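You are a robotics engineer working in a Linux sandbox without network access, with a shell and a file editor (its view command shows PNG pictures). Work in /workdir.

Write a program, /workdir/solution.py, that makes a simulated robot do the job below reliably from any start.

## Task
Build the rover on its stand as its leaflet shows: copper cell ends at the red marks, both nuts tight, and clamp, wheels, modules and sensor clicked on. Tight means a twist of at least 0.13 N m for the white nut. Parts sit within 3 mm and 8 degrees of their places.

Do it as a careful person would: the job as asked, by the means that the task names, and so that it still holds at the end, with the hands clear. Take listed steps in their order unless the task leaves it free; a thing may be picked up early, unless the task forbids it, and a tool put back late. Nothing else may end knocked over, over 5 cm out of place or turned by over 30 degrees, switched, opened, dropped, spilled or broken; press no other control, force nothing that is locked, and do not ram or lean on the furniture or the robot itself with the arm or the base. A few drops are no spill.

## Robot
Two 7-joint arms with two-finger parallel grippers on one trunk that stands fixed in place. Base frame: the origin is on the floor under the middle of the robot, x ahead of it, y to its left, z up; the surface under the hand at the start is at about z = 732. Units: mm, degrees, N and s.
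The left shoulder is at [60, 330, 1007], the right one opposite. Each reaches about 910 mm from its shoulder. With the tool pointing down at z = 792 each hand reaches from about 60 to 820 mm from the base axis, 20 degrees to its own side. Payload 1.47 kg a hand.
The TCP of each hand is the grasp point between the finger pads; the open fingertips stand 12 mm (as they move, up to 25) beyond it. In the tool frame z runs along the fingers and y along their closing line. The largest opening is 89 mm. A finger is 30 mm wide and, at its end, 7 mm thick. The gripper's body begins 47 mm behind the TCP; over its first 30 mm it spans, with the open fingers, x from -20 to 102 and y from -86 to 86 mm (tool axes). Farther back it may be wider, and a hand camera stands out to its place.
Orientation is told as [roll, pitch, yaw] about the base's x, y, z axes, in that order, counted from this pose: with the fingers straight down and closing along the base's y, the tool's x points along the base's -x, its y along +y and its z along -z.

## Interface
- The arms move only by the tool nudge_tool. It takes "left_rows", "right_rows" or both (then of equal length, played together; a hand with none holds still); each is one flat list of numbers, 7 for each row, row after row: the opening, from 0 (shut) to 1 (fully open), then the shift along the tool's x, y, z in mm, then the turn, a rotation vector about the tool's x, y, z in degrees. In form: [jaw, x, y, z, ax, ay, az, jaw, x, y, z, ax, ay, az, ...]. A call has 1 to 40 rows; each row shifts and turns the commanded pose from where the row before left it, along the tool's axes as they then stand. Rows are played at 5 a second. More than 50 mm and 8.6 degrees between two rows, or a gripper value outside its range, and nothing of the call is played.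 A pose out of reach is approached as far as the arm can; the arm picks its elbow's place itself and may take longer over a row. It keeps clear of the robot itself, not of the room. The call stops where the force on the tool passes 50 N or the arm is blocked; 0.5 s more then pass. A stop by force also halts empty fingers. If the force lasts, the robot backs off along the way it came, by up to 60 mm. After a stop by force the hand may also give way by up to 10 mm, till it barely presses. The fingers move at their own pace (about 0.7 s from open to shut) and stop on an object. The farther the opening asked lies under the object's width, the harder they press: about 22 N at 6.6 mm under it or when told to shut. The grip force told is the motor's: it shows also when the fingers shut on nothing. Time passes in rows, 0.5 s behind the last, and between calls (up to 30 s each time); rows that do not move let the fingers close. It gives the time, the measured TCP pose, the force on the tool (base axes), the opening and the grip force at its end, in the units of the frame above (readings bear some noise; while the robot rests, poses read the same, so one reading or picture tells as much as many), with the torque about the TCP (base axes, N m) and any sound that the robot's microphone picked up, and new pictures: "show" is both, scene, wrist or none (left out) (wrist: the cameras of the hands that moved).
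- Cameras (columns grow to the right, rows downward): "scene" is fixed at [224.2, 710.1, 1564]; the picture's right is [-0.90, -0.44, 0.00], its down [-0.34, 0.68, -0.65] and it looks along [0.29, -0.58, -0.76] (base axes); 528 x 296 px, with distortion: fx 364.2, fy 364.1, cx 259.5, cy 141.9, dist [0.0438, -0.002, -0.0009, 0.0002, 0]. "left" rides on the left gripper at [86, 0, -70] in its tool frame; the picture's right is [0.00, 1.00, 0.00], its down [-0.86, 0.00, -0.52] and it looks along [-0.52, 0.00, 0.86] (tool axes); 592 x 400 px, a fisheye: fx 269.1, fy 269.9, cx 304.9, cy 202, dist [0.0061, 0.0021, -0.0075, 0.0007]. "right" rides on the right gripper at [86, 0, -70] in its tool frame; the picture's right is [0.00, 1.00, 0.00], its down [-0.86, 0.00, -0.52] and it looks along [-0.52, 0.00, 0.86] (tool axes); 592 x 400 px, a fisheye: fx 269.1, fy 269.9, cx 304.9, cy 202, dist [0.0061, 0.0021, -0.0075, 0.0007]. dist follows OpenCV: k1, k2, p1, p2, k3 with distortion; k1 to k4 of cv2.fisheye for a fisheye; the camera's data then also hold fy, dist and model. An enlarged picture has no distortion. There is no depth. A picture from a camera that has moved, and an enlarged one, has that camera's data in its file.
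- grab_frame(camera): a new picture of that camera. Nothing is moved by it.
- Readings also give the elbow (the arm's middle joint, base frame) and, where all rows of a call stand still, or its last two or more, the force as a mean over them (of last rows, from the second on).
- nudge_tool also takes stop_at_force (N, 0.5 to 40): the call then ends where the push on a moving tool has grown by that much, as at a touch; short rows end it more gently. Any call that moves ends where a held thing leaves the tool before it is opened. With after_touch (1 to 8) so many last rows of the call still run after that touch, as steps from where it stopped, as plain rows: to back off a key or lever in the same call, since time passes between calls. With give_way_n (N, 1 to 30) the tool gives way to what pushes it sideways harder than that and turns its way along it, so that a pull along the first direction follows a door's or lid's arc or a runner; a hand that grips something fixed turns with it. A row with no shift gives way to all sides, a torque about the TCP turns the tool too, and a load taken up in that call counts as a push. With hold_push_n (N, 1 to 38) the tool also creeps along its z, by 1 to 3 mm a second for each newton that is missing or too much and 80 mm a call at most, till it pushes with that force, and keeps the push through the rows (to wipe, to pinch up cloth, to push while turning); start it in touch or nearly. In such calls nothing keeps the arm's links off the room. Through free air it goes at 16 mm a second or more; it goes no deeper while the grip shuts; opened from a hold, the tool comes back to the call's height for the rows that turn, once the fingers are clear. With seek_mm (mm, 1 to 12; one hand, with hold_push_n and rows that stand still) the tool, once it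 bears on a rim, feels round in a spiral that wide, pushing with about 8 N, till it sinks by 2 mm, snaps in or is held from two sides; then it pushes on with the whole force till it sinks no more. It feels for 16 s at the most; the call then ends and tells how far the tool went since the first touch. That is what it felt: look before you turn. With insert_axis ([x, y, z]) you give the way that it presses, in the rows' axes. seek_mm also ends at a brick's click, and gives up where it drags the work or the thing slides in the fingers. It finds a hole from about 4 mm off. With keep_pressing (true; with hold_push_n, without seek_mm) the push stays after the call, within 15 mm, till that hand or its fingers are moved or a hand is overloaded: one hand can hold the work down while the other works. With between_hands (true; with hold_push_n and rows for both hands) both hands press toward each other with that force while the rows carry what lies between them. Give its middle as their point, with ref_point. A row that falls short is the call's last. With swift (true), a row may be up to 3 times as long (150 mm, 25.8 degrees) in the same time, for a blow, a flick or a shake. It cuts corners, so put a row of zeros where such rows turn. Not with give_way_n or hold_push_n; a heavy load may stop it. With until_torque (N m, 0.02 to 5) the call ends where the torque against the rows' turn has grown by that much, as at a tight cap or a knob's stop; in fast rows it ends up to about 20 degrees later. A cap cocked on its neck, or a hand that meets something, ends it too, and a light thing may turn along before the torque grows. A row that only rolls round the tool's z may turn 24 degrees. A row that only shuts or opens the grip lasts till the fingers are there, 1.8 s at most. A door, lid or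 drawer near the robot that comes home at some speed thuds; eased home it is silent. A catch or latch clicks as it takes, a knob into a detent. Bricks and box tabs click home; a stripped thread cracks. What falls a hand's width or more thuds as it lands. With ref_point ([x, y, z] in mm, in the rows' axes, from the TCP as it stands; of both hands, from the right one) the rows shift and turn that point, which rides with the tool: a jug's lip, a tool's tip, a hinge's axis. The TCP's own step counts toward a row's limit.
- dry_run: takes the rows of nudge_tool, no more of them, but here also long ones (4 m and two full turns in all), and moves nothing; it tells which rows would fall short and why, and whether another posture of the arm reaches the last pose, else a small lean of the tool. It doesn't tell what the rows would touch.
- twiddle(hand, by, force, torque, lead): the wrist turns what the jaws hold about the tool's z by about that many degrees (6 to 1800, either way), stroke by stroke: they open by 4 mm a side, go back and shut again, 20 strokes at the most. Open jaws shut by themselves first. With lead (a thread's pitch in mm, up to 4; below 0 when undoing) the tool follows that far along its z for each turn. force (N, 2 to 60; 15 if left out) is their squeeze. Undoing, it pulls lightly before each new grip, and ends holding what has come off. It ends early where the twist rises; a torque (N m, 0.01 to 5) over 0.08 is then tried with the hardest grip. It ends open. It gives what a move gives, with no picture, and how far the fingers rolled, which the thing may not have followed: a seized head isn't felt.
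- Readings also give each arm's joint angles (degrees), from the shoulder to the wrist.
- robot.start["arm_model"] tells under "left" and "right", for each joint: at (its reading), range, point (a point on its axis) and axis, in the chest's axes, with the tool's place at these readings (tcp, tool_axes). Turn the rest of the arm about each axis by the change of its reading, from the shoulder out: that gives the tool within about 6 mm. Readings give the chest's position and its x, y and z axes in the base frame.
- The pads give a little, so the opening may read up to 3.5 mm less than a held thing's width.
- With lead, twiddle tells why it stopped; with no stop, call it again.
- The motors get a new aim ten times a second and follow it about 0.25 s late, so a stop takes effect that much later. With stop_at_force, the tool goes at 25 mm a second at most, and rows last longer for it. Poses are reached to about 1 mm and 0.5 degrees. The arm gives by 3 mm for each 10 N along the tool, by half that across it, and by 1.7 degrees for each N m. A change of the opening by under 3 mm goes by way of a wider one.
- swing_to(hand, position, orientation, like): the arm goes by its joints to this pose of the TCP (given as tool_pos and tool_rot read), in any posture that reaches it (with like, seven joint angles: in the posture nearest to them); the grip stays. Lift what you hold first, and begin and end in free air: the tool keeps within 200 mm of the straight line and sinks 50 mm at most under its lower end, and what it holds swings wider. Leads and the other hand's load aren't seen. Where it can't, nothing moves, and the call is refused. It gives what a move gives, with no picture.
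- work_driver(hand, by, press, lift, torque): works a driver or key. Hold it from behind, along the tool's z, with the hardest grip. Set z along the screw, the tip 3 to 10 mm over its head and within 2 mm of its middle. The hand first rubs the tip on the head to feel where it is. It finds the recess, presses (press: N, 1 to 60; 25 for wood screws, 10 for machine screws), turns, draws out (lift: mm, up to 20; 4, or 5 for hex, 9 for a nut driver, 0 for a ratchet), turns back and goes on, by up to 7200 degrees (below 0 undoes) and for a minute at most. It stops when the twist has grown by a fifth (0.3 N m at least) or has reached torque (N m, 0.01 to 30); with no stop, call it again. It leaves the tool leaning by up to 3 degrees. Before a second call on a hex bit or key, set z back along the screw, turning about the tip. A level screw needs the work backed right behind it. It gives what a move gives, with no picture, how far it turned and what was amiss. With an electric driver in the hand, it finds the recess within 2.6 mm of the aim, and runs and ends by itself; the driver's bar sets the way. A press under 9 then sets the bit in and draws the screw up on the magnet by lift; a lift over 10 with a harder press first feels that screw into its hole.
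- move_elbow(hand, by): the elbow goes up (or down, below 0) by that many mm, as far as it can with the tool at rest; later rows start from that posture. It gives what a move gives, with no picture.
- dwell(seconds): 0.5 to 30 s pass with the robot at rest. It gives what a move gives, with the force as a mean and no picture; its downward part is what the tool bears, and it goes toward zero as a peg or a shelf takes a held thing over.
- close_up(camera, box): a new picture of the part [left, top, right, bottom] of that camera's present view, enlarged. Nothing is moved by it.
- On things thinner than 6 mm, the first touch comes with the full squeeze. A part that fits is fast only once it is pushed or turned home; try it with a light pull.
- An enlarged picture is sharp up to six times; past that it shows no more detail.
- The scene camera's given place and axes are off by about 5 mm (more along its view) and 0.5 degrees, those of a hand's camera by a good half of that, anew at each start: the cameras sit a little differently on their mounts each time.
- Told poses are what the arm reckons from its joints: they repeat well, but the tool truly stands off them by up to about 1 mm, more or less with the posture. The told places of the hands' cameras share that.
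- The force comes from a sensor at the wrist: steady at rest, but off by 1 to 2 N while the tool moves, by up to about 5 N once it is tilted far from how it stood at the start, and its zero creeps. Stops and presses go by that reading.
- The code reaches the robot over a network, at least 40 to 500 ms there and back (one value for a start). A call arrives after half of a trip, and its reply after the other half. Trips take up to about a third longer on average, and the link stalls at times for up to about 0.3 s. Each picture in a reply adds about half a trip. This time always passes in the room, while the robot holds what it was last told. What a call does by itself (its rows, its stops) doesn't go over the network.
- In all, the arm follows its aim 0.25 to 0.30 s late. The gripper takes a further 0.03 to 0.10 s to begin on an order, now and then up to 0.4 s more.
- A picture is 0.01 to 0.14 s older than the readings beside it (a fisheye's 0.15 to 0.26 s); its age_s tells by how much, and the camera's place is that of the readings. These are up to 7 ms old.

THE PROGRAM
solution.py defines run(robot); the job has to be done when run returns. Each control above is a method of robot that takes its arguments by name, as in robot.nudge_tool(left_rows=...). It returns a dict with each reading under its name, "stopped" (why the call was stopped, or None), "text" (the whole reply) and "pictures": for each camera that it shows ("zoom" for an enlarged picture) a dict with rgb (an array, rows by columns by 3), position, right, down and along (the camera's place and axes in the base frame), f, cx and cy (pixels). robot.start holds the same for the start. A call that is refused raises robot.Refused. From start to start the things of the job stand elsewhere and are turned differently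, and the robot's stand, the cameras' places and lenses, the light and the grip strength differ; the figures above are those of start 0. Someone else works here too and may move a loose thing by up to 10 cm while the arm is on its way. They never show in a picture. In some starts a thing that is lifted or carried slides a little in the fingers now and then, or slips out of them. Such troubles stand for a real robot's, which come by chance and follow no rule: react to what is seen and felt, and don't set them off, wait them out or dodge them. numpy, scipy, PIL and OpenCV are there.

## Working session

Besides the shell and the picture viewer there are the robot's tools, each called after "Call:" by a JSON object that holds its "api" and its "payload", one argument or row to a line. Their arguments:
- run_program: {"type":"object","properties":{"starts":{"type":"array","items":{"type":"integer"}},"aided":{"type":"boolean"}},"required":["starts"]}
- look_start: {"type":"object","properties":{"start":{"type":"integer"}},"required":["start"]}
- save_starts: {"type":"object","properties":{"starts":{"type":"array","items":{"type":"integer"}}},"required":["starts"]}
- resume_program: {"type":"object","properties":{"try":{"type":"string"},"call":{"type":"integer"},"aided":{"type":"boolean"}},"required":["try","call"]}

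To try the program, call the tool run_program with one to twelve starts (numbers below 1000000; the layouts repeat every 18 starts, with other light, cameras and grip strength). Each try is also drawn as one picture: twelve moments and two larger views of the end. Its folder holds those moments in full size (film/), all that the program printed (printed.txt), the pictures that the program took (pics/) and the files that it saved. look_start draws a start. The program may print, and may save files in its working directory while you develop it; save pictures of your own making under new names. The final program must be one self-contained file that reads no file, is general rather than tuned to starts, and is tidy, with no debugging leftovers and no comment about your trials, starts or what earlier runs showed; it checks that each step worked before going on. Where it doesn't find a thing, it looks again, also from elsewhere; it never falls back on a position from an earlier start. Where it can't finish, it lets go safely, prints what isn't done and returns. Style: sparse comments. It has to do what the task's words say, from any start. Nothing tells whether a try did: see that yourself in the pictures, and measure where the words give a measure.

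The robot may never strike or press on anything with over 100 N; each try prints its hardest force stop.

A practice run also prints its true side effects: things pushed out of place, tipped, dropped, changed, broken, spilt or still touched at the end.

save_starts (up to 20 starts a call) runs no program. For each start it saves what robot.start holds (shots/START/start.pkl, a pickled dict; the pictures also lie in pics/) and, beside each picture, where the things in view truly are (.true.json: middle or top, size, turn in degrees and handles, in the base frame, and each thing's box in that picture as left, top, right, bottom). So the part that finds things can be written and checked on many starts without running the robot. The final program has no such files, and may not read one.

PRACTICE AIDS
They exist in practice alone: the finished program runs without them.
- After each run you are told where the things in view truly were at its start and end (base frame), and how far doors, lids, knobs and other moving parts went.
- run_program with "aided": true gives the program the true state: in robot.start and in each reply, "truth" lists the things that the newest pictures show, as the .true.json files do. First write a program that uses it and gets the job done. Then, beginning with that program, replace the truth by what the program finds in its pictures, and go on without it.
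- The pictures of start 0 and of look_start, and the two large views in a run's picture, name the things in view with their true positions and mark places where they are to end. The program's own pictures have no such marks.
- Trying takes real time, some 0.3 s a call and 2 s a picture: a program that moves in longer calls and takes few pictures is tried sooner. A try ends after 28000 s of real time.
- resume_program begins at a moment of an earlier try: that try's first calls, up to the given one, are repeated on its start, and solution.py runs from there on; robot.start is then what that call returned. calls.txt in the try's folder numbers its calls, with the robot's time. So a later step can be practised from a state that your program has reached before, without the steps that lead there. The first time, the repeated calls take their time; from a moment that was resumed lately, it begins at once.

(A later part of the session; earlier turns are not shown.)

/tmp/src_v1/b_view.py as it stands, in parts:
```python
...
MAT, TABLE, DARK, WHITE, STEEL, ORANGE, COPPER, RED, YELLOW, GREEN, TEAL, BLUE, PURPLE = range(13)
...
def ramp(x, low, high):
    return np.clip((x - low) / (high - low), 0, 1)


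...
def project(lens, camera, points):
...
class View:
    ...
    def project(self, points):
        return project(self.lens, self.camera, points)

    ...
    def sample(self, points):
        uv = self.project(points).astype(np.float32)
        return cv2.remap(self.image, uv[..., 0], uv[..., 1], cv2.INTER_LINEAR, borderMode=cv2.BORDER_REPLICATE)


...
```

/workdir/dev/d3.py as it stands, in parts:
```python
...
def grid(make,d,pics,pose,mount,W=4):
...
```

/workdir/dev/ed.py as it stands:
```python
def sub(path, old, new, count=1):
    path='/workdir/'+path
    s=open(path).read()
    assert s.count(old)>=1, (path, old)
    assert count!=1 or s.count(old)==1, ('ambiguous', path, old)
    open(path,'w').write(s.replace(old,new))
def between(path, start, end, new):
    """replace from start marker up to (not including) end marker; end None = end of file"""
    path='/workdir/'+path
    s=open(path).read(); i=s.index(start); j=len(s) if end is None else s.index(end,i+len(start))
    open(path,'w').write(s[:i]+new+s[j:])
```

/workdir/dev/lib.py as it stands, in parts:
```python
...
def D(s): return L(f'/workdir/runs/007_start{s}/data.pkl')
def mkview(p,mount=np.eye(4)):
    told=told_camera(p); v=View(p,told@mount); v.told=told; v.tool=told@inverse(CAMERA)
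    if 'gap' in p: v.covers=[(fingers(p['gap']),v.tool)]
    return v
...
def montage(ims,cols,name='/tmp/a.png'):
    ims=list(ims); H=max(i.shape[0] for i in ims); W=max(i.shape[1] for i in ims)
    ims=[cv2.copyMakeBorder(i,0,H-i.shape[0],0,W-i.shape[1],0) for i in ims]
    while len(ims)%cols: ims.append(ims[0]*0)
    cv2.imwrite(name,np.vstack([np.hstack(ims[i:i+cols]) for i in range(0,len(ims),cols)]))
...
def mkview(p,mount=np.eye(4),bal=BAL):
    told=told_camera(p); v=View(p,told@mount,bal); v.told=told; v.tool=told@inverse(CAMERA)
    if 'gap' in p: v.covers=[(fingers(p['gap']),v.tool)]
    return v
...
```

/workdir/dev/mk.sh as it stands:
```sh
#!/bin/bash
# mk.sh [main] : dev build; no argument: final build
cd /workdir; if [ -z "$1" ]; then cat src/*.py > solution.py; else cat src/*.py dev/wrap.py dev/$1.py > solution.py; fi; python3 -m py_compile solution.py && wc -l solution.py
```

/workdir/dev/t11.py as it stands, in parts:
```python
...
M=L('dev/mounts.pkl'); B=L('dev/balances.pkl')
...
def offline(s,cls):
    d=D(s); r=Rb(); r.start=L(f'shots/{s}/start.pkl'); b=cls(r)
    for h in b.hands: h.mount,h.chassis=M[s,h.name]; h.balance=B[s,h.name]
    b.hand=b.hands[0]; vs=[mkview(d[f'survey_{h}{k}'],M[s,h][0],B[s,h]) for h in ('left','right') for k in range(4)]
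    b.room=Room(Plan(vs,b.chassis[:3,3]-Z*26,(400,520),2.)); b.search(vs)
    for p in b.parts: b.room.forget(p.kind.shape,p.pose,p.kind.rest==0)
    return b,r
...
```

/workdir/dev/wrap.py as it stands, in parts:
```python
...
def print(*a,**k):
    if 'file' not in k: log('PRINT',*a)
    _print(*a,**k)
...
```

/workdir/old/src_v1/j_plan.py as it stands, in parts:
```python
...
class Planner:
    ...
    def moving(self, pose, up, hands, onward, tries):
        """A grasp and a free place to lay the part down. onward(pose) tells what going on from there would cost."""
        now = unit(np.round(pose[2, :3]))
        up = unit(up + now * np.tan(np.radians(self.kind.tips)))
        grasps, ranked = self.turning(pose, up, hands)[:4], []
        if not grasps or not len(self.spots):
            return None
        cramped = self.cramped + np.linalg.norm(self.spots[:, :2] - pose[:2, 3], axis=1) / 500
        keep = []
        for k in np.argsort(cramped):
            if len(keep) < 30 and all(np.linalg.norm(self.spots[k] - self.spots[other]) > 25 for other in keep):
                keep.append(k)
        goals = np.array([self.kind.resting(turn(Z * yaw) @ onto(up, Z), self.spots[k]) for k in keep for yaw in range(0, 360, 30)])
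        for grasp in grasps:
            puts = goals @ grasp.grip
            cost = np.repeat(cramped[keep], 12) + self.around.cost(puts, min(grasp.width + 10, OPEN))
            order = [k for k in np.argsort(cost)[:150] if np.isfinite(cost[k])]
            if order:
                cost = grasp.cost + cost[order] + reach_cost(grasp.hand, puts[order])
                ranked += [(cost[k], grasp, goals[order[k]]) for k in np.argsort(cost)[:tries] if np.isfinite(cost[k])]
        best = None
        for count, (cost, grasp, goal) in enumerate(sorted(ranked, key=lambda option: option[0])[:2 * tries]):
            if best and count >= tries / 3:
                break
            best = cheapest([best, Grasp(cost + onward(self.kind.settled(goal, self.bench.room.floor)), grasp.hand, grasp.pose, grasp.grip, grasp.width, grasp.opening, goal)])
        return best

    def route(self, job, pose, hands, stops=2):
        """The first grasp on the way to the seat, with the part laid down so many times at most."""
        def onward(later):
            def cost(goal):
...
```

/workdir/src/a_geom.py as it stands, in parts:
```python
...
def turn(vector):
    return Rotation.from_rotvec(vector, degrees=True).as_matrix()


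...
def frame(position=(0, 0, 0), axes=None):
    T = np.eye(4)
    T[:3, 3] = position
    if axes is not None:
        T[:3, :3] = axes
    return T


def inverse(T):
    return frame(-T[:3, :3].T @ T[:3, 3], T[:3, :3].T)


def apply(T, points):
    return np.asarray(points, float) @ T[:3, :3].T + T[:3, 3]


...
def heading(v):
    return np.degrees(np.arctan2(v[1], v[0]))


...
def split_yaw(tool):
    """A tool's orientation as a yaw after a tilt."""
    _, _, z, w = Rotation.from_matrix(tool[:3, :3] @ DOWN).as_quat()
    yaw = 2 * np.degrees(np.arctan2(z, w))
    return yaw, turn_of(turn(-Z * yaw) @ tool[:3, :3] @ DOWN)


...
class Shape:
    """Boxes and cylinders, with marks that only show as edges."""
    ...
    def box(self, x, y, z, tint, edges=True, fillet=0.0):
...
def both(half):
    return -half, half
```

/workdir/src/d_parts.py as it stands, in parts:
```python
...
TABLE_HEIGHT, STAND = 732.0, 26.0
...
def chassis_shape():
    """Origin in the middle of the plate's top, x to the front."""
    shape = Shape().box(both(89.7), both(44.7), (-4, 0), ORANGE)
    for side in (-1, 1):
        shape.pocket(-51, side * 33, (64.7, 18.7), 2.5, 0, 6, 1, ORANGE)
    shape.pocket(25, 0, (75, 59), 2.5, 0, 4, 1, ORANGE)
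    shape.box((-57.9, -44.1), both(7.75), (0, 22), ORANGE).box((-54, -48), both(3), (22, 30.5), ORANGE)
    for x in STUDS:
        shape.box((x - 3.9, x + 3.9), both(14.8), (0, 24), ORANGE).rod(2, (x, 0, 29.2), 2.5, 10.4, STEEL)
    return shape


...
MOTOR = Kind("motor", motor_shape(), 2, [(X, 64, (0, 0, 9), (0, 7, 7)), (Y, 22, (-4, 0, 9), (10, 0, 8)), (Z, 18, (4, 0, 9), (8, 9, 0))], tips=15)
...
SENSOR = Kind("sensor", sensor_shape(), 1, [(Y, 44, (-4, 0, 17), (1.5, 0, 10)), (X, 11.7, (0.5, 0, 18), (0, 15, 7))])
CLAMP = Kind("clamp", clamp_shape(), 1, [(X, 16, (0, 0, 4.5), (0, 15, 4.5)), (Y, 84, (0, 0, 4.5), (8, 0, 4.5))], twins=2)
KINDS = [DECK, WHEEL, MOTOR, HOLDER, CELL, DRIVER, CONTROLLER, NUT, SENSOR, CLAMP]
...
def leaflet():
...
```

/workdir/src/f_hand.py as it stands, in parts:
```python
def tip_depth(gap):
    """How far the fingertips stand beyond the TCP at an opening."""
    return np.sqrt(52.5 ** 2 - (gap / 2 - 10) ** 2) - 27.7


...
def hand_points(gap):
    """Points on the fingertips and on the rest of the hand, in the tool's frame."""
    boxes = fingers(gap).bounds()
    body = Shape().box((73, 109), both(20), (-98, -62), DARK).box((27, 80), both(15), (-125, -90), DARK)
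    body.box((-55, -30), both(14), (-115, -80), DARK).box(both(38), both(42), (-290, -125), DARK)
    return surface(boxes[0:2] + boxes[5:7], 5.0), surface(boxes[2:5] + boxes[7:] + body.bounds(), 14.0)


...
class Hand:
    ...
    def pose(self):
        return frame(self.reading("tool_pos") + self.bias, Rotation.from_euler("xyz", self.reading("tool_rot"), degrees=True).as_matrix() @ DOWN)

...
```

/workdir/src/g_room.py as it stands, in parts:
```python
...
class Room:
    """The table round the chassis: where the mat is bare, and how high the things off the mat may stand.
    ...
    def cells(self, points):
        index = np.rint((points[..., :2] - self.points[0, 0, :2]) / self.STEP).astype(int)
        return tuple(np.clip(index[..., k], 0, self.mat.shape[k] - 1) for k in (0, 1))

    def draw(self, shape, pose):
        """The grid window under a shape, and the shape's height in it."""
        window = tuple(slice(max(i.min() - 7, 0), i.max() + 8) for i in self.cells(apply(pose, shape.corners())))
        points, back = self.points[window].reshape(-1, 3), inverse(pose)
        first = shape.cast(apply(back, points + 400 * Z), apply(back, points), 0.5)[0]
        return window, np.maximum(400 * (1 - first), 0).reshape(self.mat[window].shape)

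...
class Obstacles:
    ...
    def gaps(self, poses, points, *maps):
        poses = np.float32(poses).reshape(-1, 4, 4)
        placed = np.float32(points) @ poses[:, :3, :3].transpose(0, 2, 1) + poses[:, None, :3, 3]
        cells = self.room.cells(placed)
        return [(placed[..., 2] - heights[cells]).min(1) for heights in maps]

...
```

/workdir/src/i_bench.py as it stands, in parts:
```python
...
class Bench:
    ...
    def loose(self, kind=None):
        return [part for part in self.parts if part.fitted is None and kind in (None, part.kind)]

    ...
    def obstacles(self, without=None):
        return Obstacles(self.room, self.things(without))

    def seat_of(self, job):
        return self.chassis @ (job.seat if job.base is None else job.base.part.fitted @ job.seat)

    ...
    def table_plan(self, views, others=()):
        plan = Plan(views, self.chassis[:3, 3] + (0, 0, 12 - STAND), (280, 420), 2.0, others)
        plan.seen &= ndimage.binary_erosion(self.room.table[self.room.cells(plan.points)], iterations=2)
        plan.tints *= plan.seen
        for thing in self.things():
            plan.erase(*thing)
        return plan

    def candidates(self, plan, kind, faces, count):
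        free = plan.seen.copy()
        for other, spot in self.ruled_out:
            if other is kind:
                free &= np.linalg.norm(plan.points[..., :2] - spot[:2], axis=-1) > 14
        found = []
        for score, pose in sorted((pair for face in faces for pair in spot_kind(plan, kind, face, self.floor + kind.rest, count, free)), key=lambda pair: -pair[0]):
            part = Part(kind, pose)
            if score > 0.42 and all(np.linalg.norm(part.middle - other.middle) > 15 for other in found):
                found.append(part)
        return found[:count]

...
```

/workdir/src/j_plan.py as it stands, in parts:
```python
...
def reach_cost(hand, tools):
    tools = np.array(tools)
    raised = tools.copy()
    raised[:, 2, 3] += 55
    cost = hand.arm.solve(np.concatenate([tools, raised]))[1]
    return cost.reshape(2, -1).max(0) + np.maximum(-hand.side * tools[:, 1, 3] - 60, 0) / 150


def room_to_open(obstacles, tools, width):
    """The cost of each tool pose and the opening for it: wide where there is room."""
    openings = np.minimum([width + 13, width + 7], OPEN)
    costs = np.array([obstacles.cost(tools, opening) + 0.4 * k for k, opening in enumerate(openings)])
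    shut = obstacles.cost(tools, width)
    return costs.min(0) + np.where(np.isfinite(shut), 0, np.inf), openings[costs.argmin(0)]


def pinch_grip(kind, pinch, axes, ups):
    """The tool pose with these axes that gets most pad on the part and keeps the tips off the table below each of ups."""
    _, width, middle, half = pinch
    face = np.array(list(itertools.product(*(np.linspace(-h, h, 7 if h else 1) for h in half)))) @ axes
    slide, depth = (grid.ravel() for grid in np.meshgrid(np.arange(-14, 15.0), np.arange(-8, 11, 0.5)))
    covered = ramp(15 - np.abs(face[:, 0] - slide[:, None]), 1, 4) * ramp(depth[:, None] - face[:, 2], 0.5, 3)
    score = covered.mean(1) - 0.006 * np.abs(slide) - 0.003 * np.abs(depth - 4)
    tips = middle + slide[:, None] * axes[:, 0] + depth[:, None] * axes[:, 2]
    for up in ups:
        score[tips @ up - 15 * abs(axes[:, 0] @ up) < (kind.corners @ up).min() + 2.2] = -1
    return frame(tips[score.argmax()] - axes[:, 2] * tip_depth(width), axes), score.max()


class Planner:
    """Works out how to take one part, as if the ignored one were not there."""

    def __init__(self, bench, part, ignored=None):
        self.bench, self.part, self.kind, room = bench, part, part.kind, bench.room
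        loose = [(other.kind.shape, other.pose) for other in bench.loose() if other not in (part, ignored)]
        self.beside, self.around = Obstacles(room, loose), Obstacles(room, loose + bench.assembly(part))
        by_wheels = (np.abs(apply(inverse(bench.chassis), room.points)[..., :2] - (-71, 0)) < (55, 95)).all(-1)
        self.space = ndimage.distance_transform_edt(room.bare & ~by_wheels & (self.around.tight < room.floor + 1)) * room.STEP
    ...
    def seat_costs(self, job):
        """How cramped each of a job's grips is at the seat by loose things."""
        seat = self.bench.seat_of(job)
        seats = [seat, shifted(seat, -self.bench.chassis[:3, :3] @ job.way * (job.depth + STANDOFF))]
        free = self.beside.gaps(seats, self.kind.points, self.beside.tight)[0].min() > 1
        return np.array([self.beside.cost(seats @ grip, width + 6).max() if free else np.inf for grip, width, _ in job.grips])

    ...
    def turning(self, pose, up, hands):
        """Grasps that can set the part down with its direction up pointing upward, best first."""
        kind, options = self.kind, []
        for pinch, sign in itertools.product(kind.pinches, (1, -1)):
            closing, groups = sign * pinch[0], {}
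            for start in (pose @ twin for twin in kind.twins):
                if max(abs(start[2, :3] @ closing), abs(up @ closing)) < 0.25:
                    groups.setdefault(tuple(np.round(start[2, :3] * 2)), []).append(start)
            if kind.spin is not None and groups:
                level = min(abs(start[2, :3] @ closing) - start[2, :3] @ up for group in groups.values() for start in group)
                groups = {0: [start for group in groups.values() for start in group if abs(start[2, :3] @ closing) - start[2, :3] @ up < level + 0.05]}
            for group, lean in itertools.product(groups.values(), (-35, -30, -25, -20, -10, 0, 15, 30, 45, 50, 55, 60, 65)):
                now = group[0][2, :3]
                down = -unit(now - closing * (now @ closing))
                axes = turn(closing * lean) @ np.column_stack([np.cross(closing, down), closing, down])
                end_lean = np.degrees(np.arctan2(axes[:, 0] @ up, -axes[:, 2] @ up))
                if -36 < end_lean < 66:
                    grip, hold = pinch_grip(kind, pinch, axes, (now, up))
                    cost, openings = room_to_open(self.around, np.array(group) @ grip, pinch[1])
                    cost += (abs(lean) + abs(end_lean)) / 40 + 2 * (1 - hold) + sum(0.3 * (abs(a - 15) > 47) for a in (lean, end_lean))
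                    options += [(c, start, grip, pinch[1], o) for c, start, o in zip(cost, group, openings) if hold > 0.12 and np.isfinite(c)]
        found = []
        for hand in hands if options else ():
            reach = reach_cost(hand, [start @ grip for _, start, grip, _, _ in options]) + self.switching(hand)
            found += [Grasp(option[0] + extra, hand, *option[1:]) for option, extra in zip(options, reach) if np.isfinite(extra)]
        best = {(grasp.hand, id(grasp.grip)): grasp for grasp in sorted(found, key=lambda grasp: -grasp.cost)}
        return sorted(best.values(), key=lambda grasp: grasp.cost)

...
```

```bash
cd /workdir; cat /tmp/o1; cat > dev/t19.py <<'EOF'
exec(open('/workdir/dev/t11.py').read().split("if __name__")[0])
def roomimg(b):
    o=b.obstacles(); r=b.room
    im=np.dstack([r.bare*120+r.table*40,np.clip((o.tight-r.floor)*6,0,255),np.clip(r.heights*2.5,0,255)]).astype(np.uint8)
    return cv2.resize(im[::-1,::-1][60:-60,60:-60],None,fx=1.5,fy=1.5,interpolation=cv2.INTER_NEAREST)
if __name__=='__main__':
  ims=[]
  for s in map(int,sys.argv[1:]):
    b,r=offline(s,Builder); ims.append(roomimg(b)); job=leaflet()[2]; p=b.loose(CLAMP)[0]; print(s,p.middle,heading(p.pose[:3,0]))
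    P=Planner(b,p); print(P.seat_costs(job))
    for h in b.hands:
        for tw in CLAMP.twins:
            for g,w,_ in job.grips: T=p.pose@tw@g; print(h.name,split_yaw(T)[0].round(),room_to_open(P.around,[T],w),reach_cost(h,[T,b.seat_of(job)@g]))
    print([(g.hand.name,round(g.cost,1)) for g in P.turning(p.pose,Z,b.hands)][:5])
  montage(ims,2)
EOF
python3 dev/t19.py 13 14
```

```text
start 1 [600.22 -51.33 756.95] 16
   [l 5.9 45>-30 by 146]; left mo l0.0; [l 4.8 60>-15 by 31]; right m l0.0; clamp l0.0; [l 4.3 -30>60 by 17]; left wh l0.0; [ASIDE holder l 2.1 -10>-10 by 174]; [l 5.1 -30>60 by 121]; right w l0.0; holder l0.1; cell 1 l0.1; cell 2 l0.4; cell 3 r0.8; cell 4 r0.1; deck r1.2; rear nu r0.0; front n r0.2; driver r1.2; control r0.0; sensor r2.7 8.6s
start 3 [500.64  -0.83 757.35] 16
   [l 4.2 -20>55 by 29]; left mo l0.0; [l 5.6 -10>65 by 79]; right m l0.0; clamp NONE; [l 4.4 -30>60 by 114]; left wh l0.0; [ASIDE holder l 1.5 0>0 by 171]; [l 4.7 -30>60 by 260]; right w l0.0; holder l0.0; cell 1 l0.0; cell 2 l0.0; cell 3 l0.1; cell 4 l0.6; deck l0.0; rear nu r0.8; front n r0.0; [r 3.7 -20>-20 by 95]; driver r0.0; control r0.0; sensor r0.3 10.8s
start 7 [551.27   0.3  758.53] 16
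   [l 4.4 60>-15 by 51]; left mo l0.0; [l 4.9 -20>55 by 290]; right m l0.0; clamp NONE; [ASIDE deck l 2.7 -10>-10 by 214]; [l 4.7 -30>60 by 16]; left wh l0.0; [ASIDE holder l 1.7 0>0 by 156]; [l 5.3 -30>60 by 199]; right w l0.0; holder l0.0; cell 1 l0.1; cell 2 l0.0; cell 3 l0.2; cell 4 r1.3; deck l0.8; rear nu l0.6; front n r0.8; driver r0.2; control r0.0; sensor NONE 10.8s
13 [ 426.49 -457.69  736.28] 88.66165126816604
[0. 0.]
left 179.0 (array([inf]), array([29.])) [ inf 0.27]
left -1.0 (array([inf]), array([29.])) [inf  0.]
left -1.0 (array([inf]), array([29.])) [ inf 0.27]
left 179.0 (array([inf]), array([29.])) [inf  0.]
right 179.0 (array([inf]), array([29.])) [0.17 0.24]
right -1.0 (array([inf]), array([29.])) [1.44 0.  ]
right -1.0 (array([inf]), array([29.])) [1.51 0.24]
right 179.0 (array([inf]), array([29.])) [0. 0.]
[]
14 [534.09  18.67 737.44] 8.866165126816604
[0. 0.]
left 99.0 (array([inf]), array([29.])) [0.   0.63]
left -81.0 (array([inf]), array([29.])) [0. 0.]
left -81.0 (array([inf]), array([29.])) [0.   0.63]
left 99.0 (array([inf]), array([29.])) [0. 0.]
right 99.0 (array([inf]), array([29.])) [0.  0.6]
right -81.0 (array([inf]), array([29.])) [0. 0.]
right -81.0 (array([inf]), array([29.])) [0.  0.6]
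right 99.0 (array([inf]), array([29.])) [0. 0.]
[]
```

View /tmp/a.png

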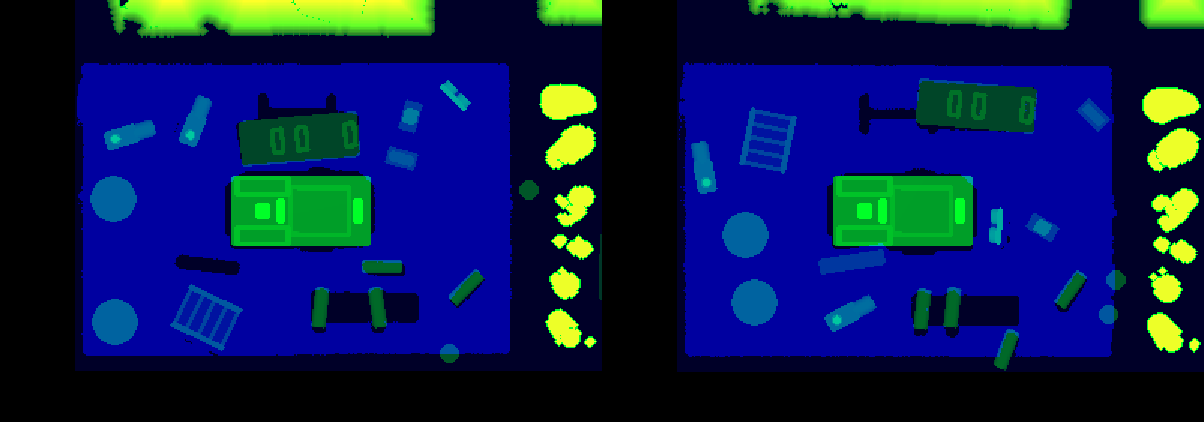

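```bash
cd /workdir; cat > dev/t20.py <<'EOF'
exec(open('/workdir/dev/t11.py').read().split("if __name__")[0])
b,r=offline(14,Builder); p=b.loose(CLAMP)[0]; jobs=leaflet()
print([ (t['name'],t['centre'],t['yaw']) for t in __import__('json').load(open(glob.glob('shots/14/pics/*scene.true.json')[0]))['things' ] if 'clamp' in t['name'] or 'chassis' in t['name']] if 0 else '')
for stage in (0,1):
    P=Planner(b,p); print('stage',stage,p.pose[:3,3],p.pose[2,:3])
    for sign in (1,-1):
      closing=sign*Y
      for lean in (-35,-20,0,15,30):
        axes=turn(closing*lean)@np.column_stack([np.cross(closing,-Z),closing,-Z]); grip,hold=pinch_grip(CLAMP,CLAMP.pinches[1],axes,(Z,Z)); T=p.pose@grip
        tips,body=hand_points(89); o=P.around
        print(sign,lean,round(hold,2),apply(grip,Z*tip_depth(84)),o.gaps([T],tips,o.tight),o.gaps([T],body,o.near),room_to_open(o,[T],84))
    for j in jobs[:2]: q=b.loose(MOTOR)[0]; q.fitted=j.seat
    if stage==0: continue
    break
EOF
python3 dev/t20.py 2>&1 | head -30; ls shots/14/pics; python3 - <<'EOF'
import json,glob
d=json.load(open(glob.glob('/workdir/shots/14/pics/*scene.true.json')[0]))
for t in (d if isinstance(d,list) else list(d.values())[0]): 
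    if 'clamp' in t['name'] or 'chassis' in t['name']: print(t)
EOF
```

```text
stage 0 [534.09  18.67 732.94] [0. 0. 1.]
1 -35 0.04 [ 4.01  0.   10.97] [array([-11.39])] [array([1.49])] (array([inf]), array([88.7]))
1 -20 0.14 [5.3  0.   7.49] [array([-19.81])] [array([32.4])] (array([inf]), array([88.7]))
1 0 0.51 [0.  0.  2.5] [array([-28.1])] [array([10.9])] (array([inf]), array([88.7]))
1 15 0.21 [-4.7   0.    6.28] [array([-14.5])] [array([10.04])] (array([inf]), array([88.7]))
1 30 0.06 [-7.29  0.    9.87] [array([-16.16])] [array([6.52])] (array([inf]), array([88.7]))
-1 -35 0.04 [-4.01  0.   10.97] [array([-20.82])] [array([-15.28])] (array([inf]), array([88.7]))
-1 -20 0.14 [-5.3   0.    7.49] [array([-14.97])] [array([9.14])] (array([inf]), array([88.7]))
-1 0 0.51 [0.  0.  2.5] [array([-28.1])] [array([10.9])] (array([inf]), array([88.7]))
-1 15 0.21 [4.7  0.   6.28] [array([-21.8])] [array([37.49])] (array([inf]), array([88.7]))
-1 30 0.06 [7.29 0.   9.87] [array([-16.01])] [array([39.01])] (array([inf]), array([88.7]))
stage 1 [534.09  18.67 732.94] [0. 0. 1.]
1 -35 0.04 [ 4.01  0.   10.97] [array([-11.39])] [array([1.49])] (array([inf]), array([88.7]))
1 -20 0.14 [5.3  0.   7.49] [array([-29.])] [array([31.52])] (array([inf]), array([88.7]))
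1 0 0.51 [0.  0.  2.5] [array([-28.1])] [array([3.45])] (array([inf]), array([88.7]))
1 15 0.21 [-4.7   0.    6.28] [array([-14.5])] [array([-2.52])] (array([inf]), array([88.7]))
1 30 0.06 [-7.29  0.    9.87] [array([-19.51])] [array([-7.44])] (array([inf]), array([88.7]))
-1 -35 0.04 [-4.01  0.   10.97] [array([-26.98])] [array([-28.63])] (array([inf]), array([88.7]))
-1 -20 0.14 [-5.3   0.    7.49] [array([-17.96])] [array([-4.81])] (array([inf]), array([88.7]))
-1 0 0.51 [0.  0.  2.5] [array([-28.1])] [array([3.45])] (array([inf]), array([88.7]))
-1 15 0.21 [4.7  0.   6.28] [array([-31.41])] [array([25.62])] (array([inf]), array([88.7]))
-1 30 0.06 [7.29 0.   9.87] [array([-24.4])] [array([39.01])] (array([inf]), array([88.7]))
Traceback (most recent call last):
  File "/workdir/dev/t20.py", line 12, in <module>
    for j in jobs[:2]: q=b.loose(MOTOR)[0]; q.fitted=j.seat
                         ~~~~~~~~~~~~~~^^^
IndexError: list index out of range
000_left.json
000_left.png
000_left.true.json
000_right.json
000_right.png
000_right.true.json
000_scene.json
000_scene.png
000_scene.true.jsonTraceback (most recent call last):
  File "<stdin>", line 3, in <module>
TypeError: 'float' object is not iterable
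```

```bash
cd /workdir; cat > dev/t20.py <<'EOF'
exec(open('/workdir/dev/t11.py').read().split("if __name__")[0])
b,r=offline(14,Builder); p=b.loose(CLAMP)[0]; d=D(14); print(d.keys())
vs=[mkview(d[f'survey_{h}{k}'],M[14,h][0],B[14,h]) for h in ('left','right') for k in range(4)]
ims=[]
for v in (vs[0],vs[3],vs[4]):
    im=draw(v,[(CLAMP.shape,p.pose)],step=4); u,w=v.project(p.middle).astype(int); c=im[max(w-80,0):w+80,max(u-80,0):u+80]; ims.append(cv2.resize(c,None,fx=2.5,fy=2.5))
montage(ims,3)
import json; t=json.load(open('shots/14/pics/000_scene.true.json'))
for k,v in t.items():
    if isinstance(v,list): print([x for x in v if 'clamp' in x['name'] or 'chassis' in x['name']])
EOF
python3 dev/t20.py
```

```text
dict_keys(['survey_left0', 'survey_left1', 'survey_left2', 'survey_left3', 'cal_left0', 'cal_left1', 'cal_left2', 'cal_left3', 'cal_left4', 'fingers_left', 'part_left0_0', 'part_left0_1', 'part_left1_0', 'part_left1_1', 'part_left2_0', 'part_left2_1', 'part_left3_0', 'part_left3_1', 'part_left4_0', 'part_left4_1', 'part_left5_0', 'part_left5_1', 'survey_right0', 'survey_right1', 'survey_right2', 'survey_right3', 'cal_right0', 'cal_right1', 'cal_right2', 'cal_right3', 'cal_right4', 'fingers_right', 'part_right0_0', 'part_right0_1', 'part_right1_0', 'part_right1_1', 'part_right2_0', 'part_right2_1', 'part_right3_0', 'part_right3_1', 'part_right4_0', 'part_right4_1', 'part_right5_0', 'part_right5_1', 'part_right6_0', 'part_right6_1', 'part_right7_0', 'part_right7_1', 'part_right8_0', 'part_right8_1', 'part_right9_0', 'part_right9_1', 'C', 'truth'])
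[{'name': 'motor clamp', 'centre': [533.0, 15.0, 736.0], 'size': [16.0, 84.0, 9.0], 'yaw': 9.0, 'tilt': 0, 'foot_top_z': [732.0, 741.0], 'box': [252, 182, 263, 212]}]
```

View /tmp/a.png

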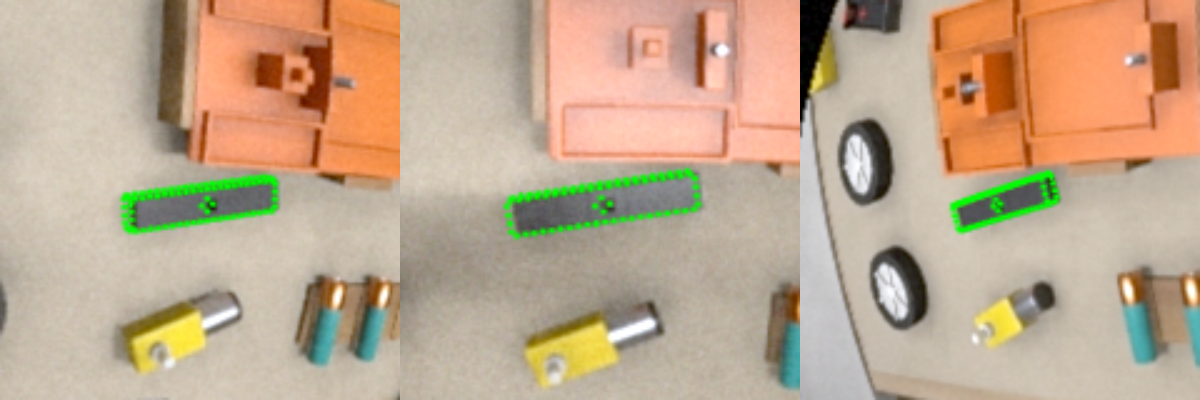

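```bash
cd /workdir; cat > dev/t21.py <<'EOF'
exec(open('/workdir/dev/t11.py').read().split("if __name__")[0])
ims=[]
s=8; d=D(s); h='left'; C=M[s,h][1]
for k in range(4):
    v=mkview(d[f'cal_{h}{k}'],M[s,h][0],B[s,h])
    S=Shape().box((-103,-60),both(31),(-26,-2),DARK).box((60,103),both(31),(-26,-2),DARK).box((0,40),both(56),(-26,-2),DARK)
    xs,ys=np.meshgrid(np.arange(-125,125,.4),np.arange(75,-75,-.4)); P=apply(C,np.stack([xs,ys,xs*0-1],-1))
    im=(255*np.clip(v.sample(P)/1.5,0,1)**0.7).astype(np.uint8)[:,:,::-1].copy()
    for x in range(-120,121,20):
        for y in range(-60,61,20): cv2.circle(im,(int((x+125)/.4),int((75-y)/.4)),1,(255,0,0),-1)
    ims.append(im); print(apply(inverse(C),v.eye))
montage(ims,2)
EOF
python3 dev/t21.py
```

```text
[-23.36  61.04 193.08]
[ 79.66  59.98 178.39]
[124.84 -50.96 157.68]
[  25.69 -148.51  144.61]
```

View /tmp/a.png

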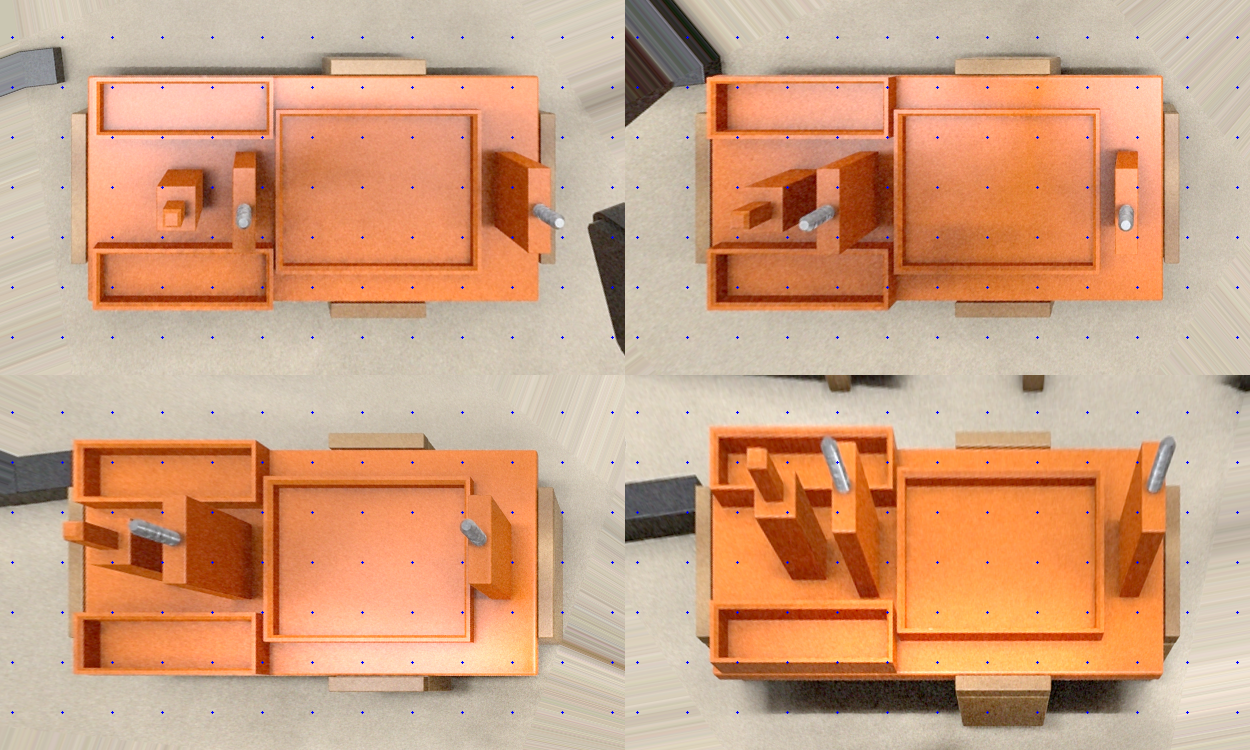

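```bash
cd /workdir; python3 - <<'EOF'
exec(open('/workdir/dev/ed.py').read())
sub('src/d_parts.py','''    """Origin in the middle of the plate's top, x to the front."""
    shape = Shape().box(both(89.7), both(44.7), (-4, 0), ORANGE)
''','''    """The chassis on its stand. Origin in the middle of the plate's top, x to the front."""
    shape = Shape().box(both(89.7), both(44.7), (-4, 0), ORANGE)
    shape.box(both(96.4), both(30), (-STAND, -1.2), TABLE, edges=False).box((7, 45), both(51.5), (-STAND, -1.2), TABLE, edges=False)
''')
sub('src/d_parts.py','[(X, 16, (0, 0, 4.5), (0, 15, 4.5))','[(X, 16, (0, 0, 4.5), (0, 42, 4.5))')
between('src/j_plan.py','def pinch_grip(','class Planner','''def pinch_grips(kind, pinch, axes, ups):
    """Tool poses with these axes that get much pad on the part and keep the tips off the table below each of ups; with scores."""
    _, width, middle, half = pinch
    face = np.array(list(itertools.product(*(np.linspace(-h, h, 7 + int(h / 5) if h else 1) for h in half)))) @ axes
    slide, depth = (grid.ravel() for grid in np.meshgrid(np.arange(-14, 15.0) * max(1, half.max() / 20), np.arange(-8, 11, 0.5)))
    covered = ramp(15 - np.abs(face[:, 0] - slide[:, None]), 1, 4) * ramp(depth[:, None] - face[:, 2], 0.5, 3)
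    score = covered.mean(1) * max(1, half.max() / 15) - 0.006 * np.abs(slide) - 0.003 * np.abs(depth - 4)
    tips = middle + slide[:, None] * axes[:, 0] + depth[:, None] * axes[:, 2]
    for up in ups:
        score[tips @ up - 15 * abs(axes[:, 0] @ up) < (kind.corners @ up).min() + 2.2] = -1
    best = score.argmax()
    picks = {np.where(np.abs(slide - slide[best] - by) < 1.2, score, -1).argmax() for by in (0, -7, 7, -16, 16, -28, 28)}
    return [(frame(tips[k] - axes[:, 2] * tip_depth(width), axes), score[k]) for k in picks if score[k] > max(0.12, 0.6 * score[best])]


''')
between('src/j_plan.py','                if -36 < end_lean < 66:','        found = []\n        for hand in hands if options','''                best = None
                for grip, hold in sorted(pinch_grips(kind, pinch, axes, (now, up)), key=lambda pair: -pair[1]) if -36 < end_lean < 66 else ():
                    if best is None or best[0].min() > 2 * (1 - hold) + 0.3:
                        cost, openings = room_to_open(self.around, np.array(group) @ grip, pinch[1])
                        if best is None or cost.min() + 2 * (1 - hold) < best[0].min():
                            best = cost + 2 * (1 - hold), openings, grip
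                if best:
                    leaning = (abs(lean) + abs(end_lean)) / 40 + sum(0.3 * (abs(a - 15) > 47) for a in (lean, end_lean))
                    options += [(c + leaning, start, best[2], pinch[1], o) for c, o, start in zip(*best[:2], group) if np.isfinite(c)]
''')
sub('src/i_bench.py','''    def candidates(self, plan, kind, faces, count):
        free = plan.seen.copy()
        for other, spot in self.ruled_out:
            if other is kind:
                free &= np''','''    def candidates(self, plan, kind, faces, count):
        off_mat = ndimage.distance_transform_edt(~self.room.mat)[self.room.cells(plan.points)] * Room.STEP
        free = plan.seen * (1 - 0.3 * ramp(off_mat, 30, 70))
        for other, spot in self.ruled_out:
            if other is kind:
                free *= np''')
sub('src/i_bench.py','(280, 420), 2.0','(270, 390), 2.0')
EOF
(python3 dev/t11.py 1 3 4 5 7 > /tmp/o1 2>&1 &) ; python3 dev/t11.py 8 13 14 15 17; sleep 10; cat /tmp/o1
```

```text
start 8 [600.31 -48.68 757.65] 16
   [l 5.0 -25>50 by 169]; left mo l0.0; [l 4.9 60>-15 by 179]; right m l0.0; clamp l0.0; [l 4.2 60>-30 by 17]; left wh l0.0; [l 4.4 -30>60 by 67]; right w l0.0; holder l0.1; cell 1 l0.6; cell 2 r0.8; cell 3 r1.8; cell 4 r0.0; deck l2.6; rear nu r0.8; front n r0.0; driver r3.7; control r0.0; sensor r0.0 10.6s
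start 13 [500.49 -49.69 757.93] 16
   [l 4.6 -30>45 by 20]; left mo l0.0; [l 4.4 -20>55 by 84]; right m l0.0; clamp l0.0; [ASIDE deck l 1.6 0>0 by 194]; [l 4.9 -30>60 by 48]; left wh l0.0; [l 5.3 -30>60 by 248]; right w l0.0; holder l0.9; cell 1 l0.1; cell 2 l0.7; cell 3 r0.8; cell 4 r0.6; deck r0.5; rear nu r1.5; front n r1.6; driver r0.0; control r0.0; sensor r0.0 8.8s
start 14 [602.09 -49.33 759.09] 16
   [l 5.0 -25>50 by 18]; left mo l0.0; [l 5.1 60>-15 by 271]; right m l0.0; [l 4.7 0>0 by 73]; clamp l0.0; [l 4.2 -30>60 by 9]; left wh l0.0; [l 4.4 -30>60 by 60]; right w l0.0; holder l0.4; cell 1 l0.1; cell 2 l0.4; cell 3 r0.8; cell 4 r0.0; deck r1.2; rear nu r0.0; front n r0.0; driver r0.8; control r1.0; [r 3.2 0>0 by 76]; sensor r0.0 8.7s
start 15 [651.41  49.97 757.47] 16
   [l 6.5 -10>65 by 77]; left mo l0.0; [l 5.7 45>-30 by 174]; right m l0.0; clamp l0.0; [l 4.8 -30>60 by 52]; left wh l0.4; [ASIDE holder l 1.7 0>0 by 28]; [l 4.3 60>-30 by 26]; right w l0.0; holder l2.5; cell 1 l0.0; cell 2 l0.0; cell 3 l0.1; cell 4 r0.8; [l 6.6 30>30 by 346]; deck l0.0; rear nu l0.3; front n r0.8; driver r1.2; control r1.4; sensor r0.5 10.9s
start 17 [500.03 -49.73 758.01] 16
   [l 4.3 -20>55 by 37]; left mo l0.0; [l 5.4 45>-30 by 78]; right m l0.0; clamp l0.1; [l 4.3 -30>60 by 59]; left wh l0.0; [l 4.6 -30>60 by 180]; right w l0.0; holder l1.6; cell 1 l0.9; cell 2 l1.1; cell 3 l3.1; cell 4 l1.0; deck r0.8; rear nu r0.0; front n r1.4; [r 1.7 0>0 by 55]; driver r0.1; control r0.0; sensor r0.0 11.1s
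start 1 [600.22 -51.33 756.95] 16
   [l 5.9 45>-30 by 146]; left mo l0.0; [l 4.7 60>-15 by 31]; right m l0.0; clamp l0.0; [l 4.2 -30>60 by 17]; left wh l0.0; [ASIDE holder l 2.2 0>0 by 174]; [l 5.1 -30>60 by 121]; right w l0.0; holder l0.1; cell 1 l0.1; cell 2 l0.4; cell 3 r0.8; cell 4 r0.1; deck r1.2; rear nu r0.0; front n r0.2; driver r1.2; control r0.0; sensor r2.7 9.2s
start 3 [500.64  -0.83 757.35] 16
   [l 4.2 -20>55 by 29]; left mo l0.0; [l 5.6 -10>65 by 79]; right m l0.0; clamp l0.0; [l 4.4 -30>60 by 114]; left wh l0.0; [ASIDE holder l 1.4 0>0 by 153]; [l 4.7 -30>60 by 260]; right w l0.0; holder l0.0; cell 1 l0.0; cell 2 l0.0; cell 3 l0.1; cell 4 l0.6; deck l0.0; rear nu r0.8; front n r0.0; [r 2.9 -10>-10 by 95]; driver r0.0; control r0.0; sensor r0.3 9.8s
start 4 [501.87  50.53 758.89] 16
   [l 4.6 45>-30 by 29]; left mo l0.0; [l 4.5 -20>55 by 72]; right m l0.0; clamp l0.8; [ASIDE deck l 1.8 0>0 by 176]; [l 4.7 60>-30 by 32]; left wh l0.0; [ASIDE holder l 2.2 0>0 by 167]; [l 6.2 60>-30 by 40]; right w l0.7; holder l0.0; cell 1 l0.0; cell 2 l0.0; cell 3 l0.0; cell 4 r0.9; deck l0.8; rear nu l0.4; front n l0.5; driver l1.1; control r0.8; sensor r0.0 8.5s
start 5 [600.37 -48.19 757.26] 16
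   [l 4.8 50>-25 by 34]; left mo l0.0; [l 4.4 60>-15 by 43]; right m l0.0; clamp l0.0; [l 4.3 -30>60 by 52]; left wh l0.0; [l 4.4 -30>60 by 59]; right w l0.0; holder l2.7; cell 1 l0.0; cell 2 l0.4; cell 3 r0.8; cell 4 r0.0; deck r1.2; rear nu r0.3; front n r1.5; driver r0.0; control r0.0; sensor r0.0 8.5s
start 7 [551.27   0.3  758.53] 16
   [l 4.4 60>-15 by 51]; left mo l0.0; [l 4.9 -20>55 by 290]; right m l0.0; clamp l0.0; [ASIDE deck l 2.7 -10>-10 by 214]; [l 4.7 -30>60 by 16]; left wh l0.0; [ASIDE holder l 1.6 0>0 by 137]; [l 5.3 -30>60 by 199]; right w l0.0; holder l0.0; cell 1 l0.1; cell 2 l0.0; cell 3 l0.2; cell 4 r1.3; deck l0.8; rear nu l0.6; front n r0.8; driver r1.2; control r0.0; sensor r0.0 9.4s
```

```bash
cd /workdir; dev/mk.sh full
```

```text
2027 solution.py
```

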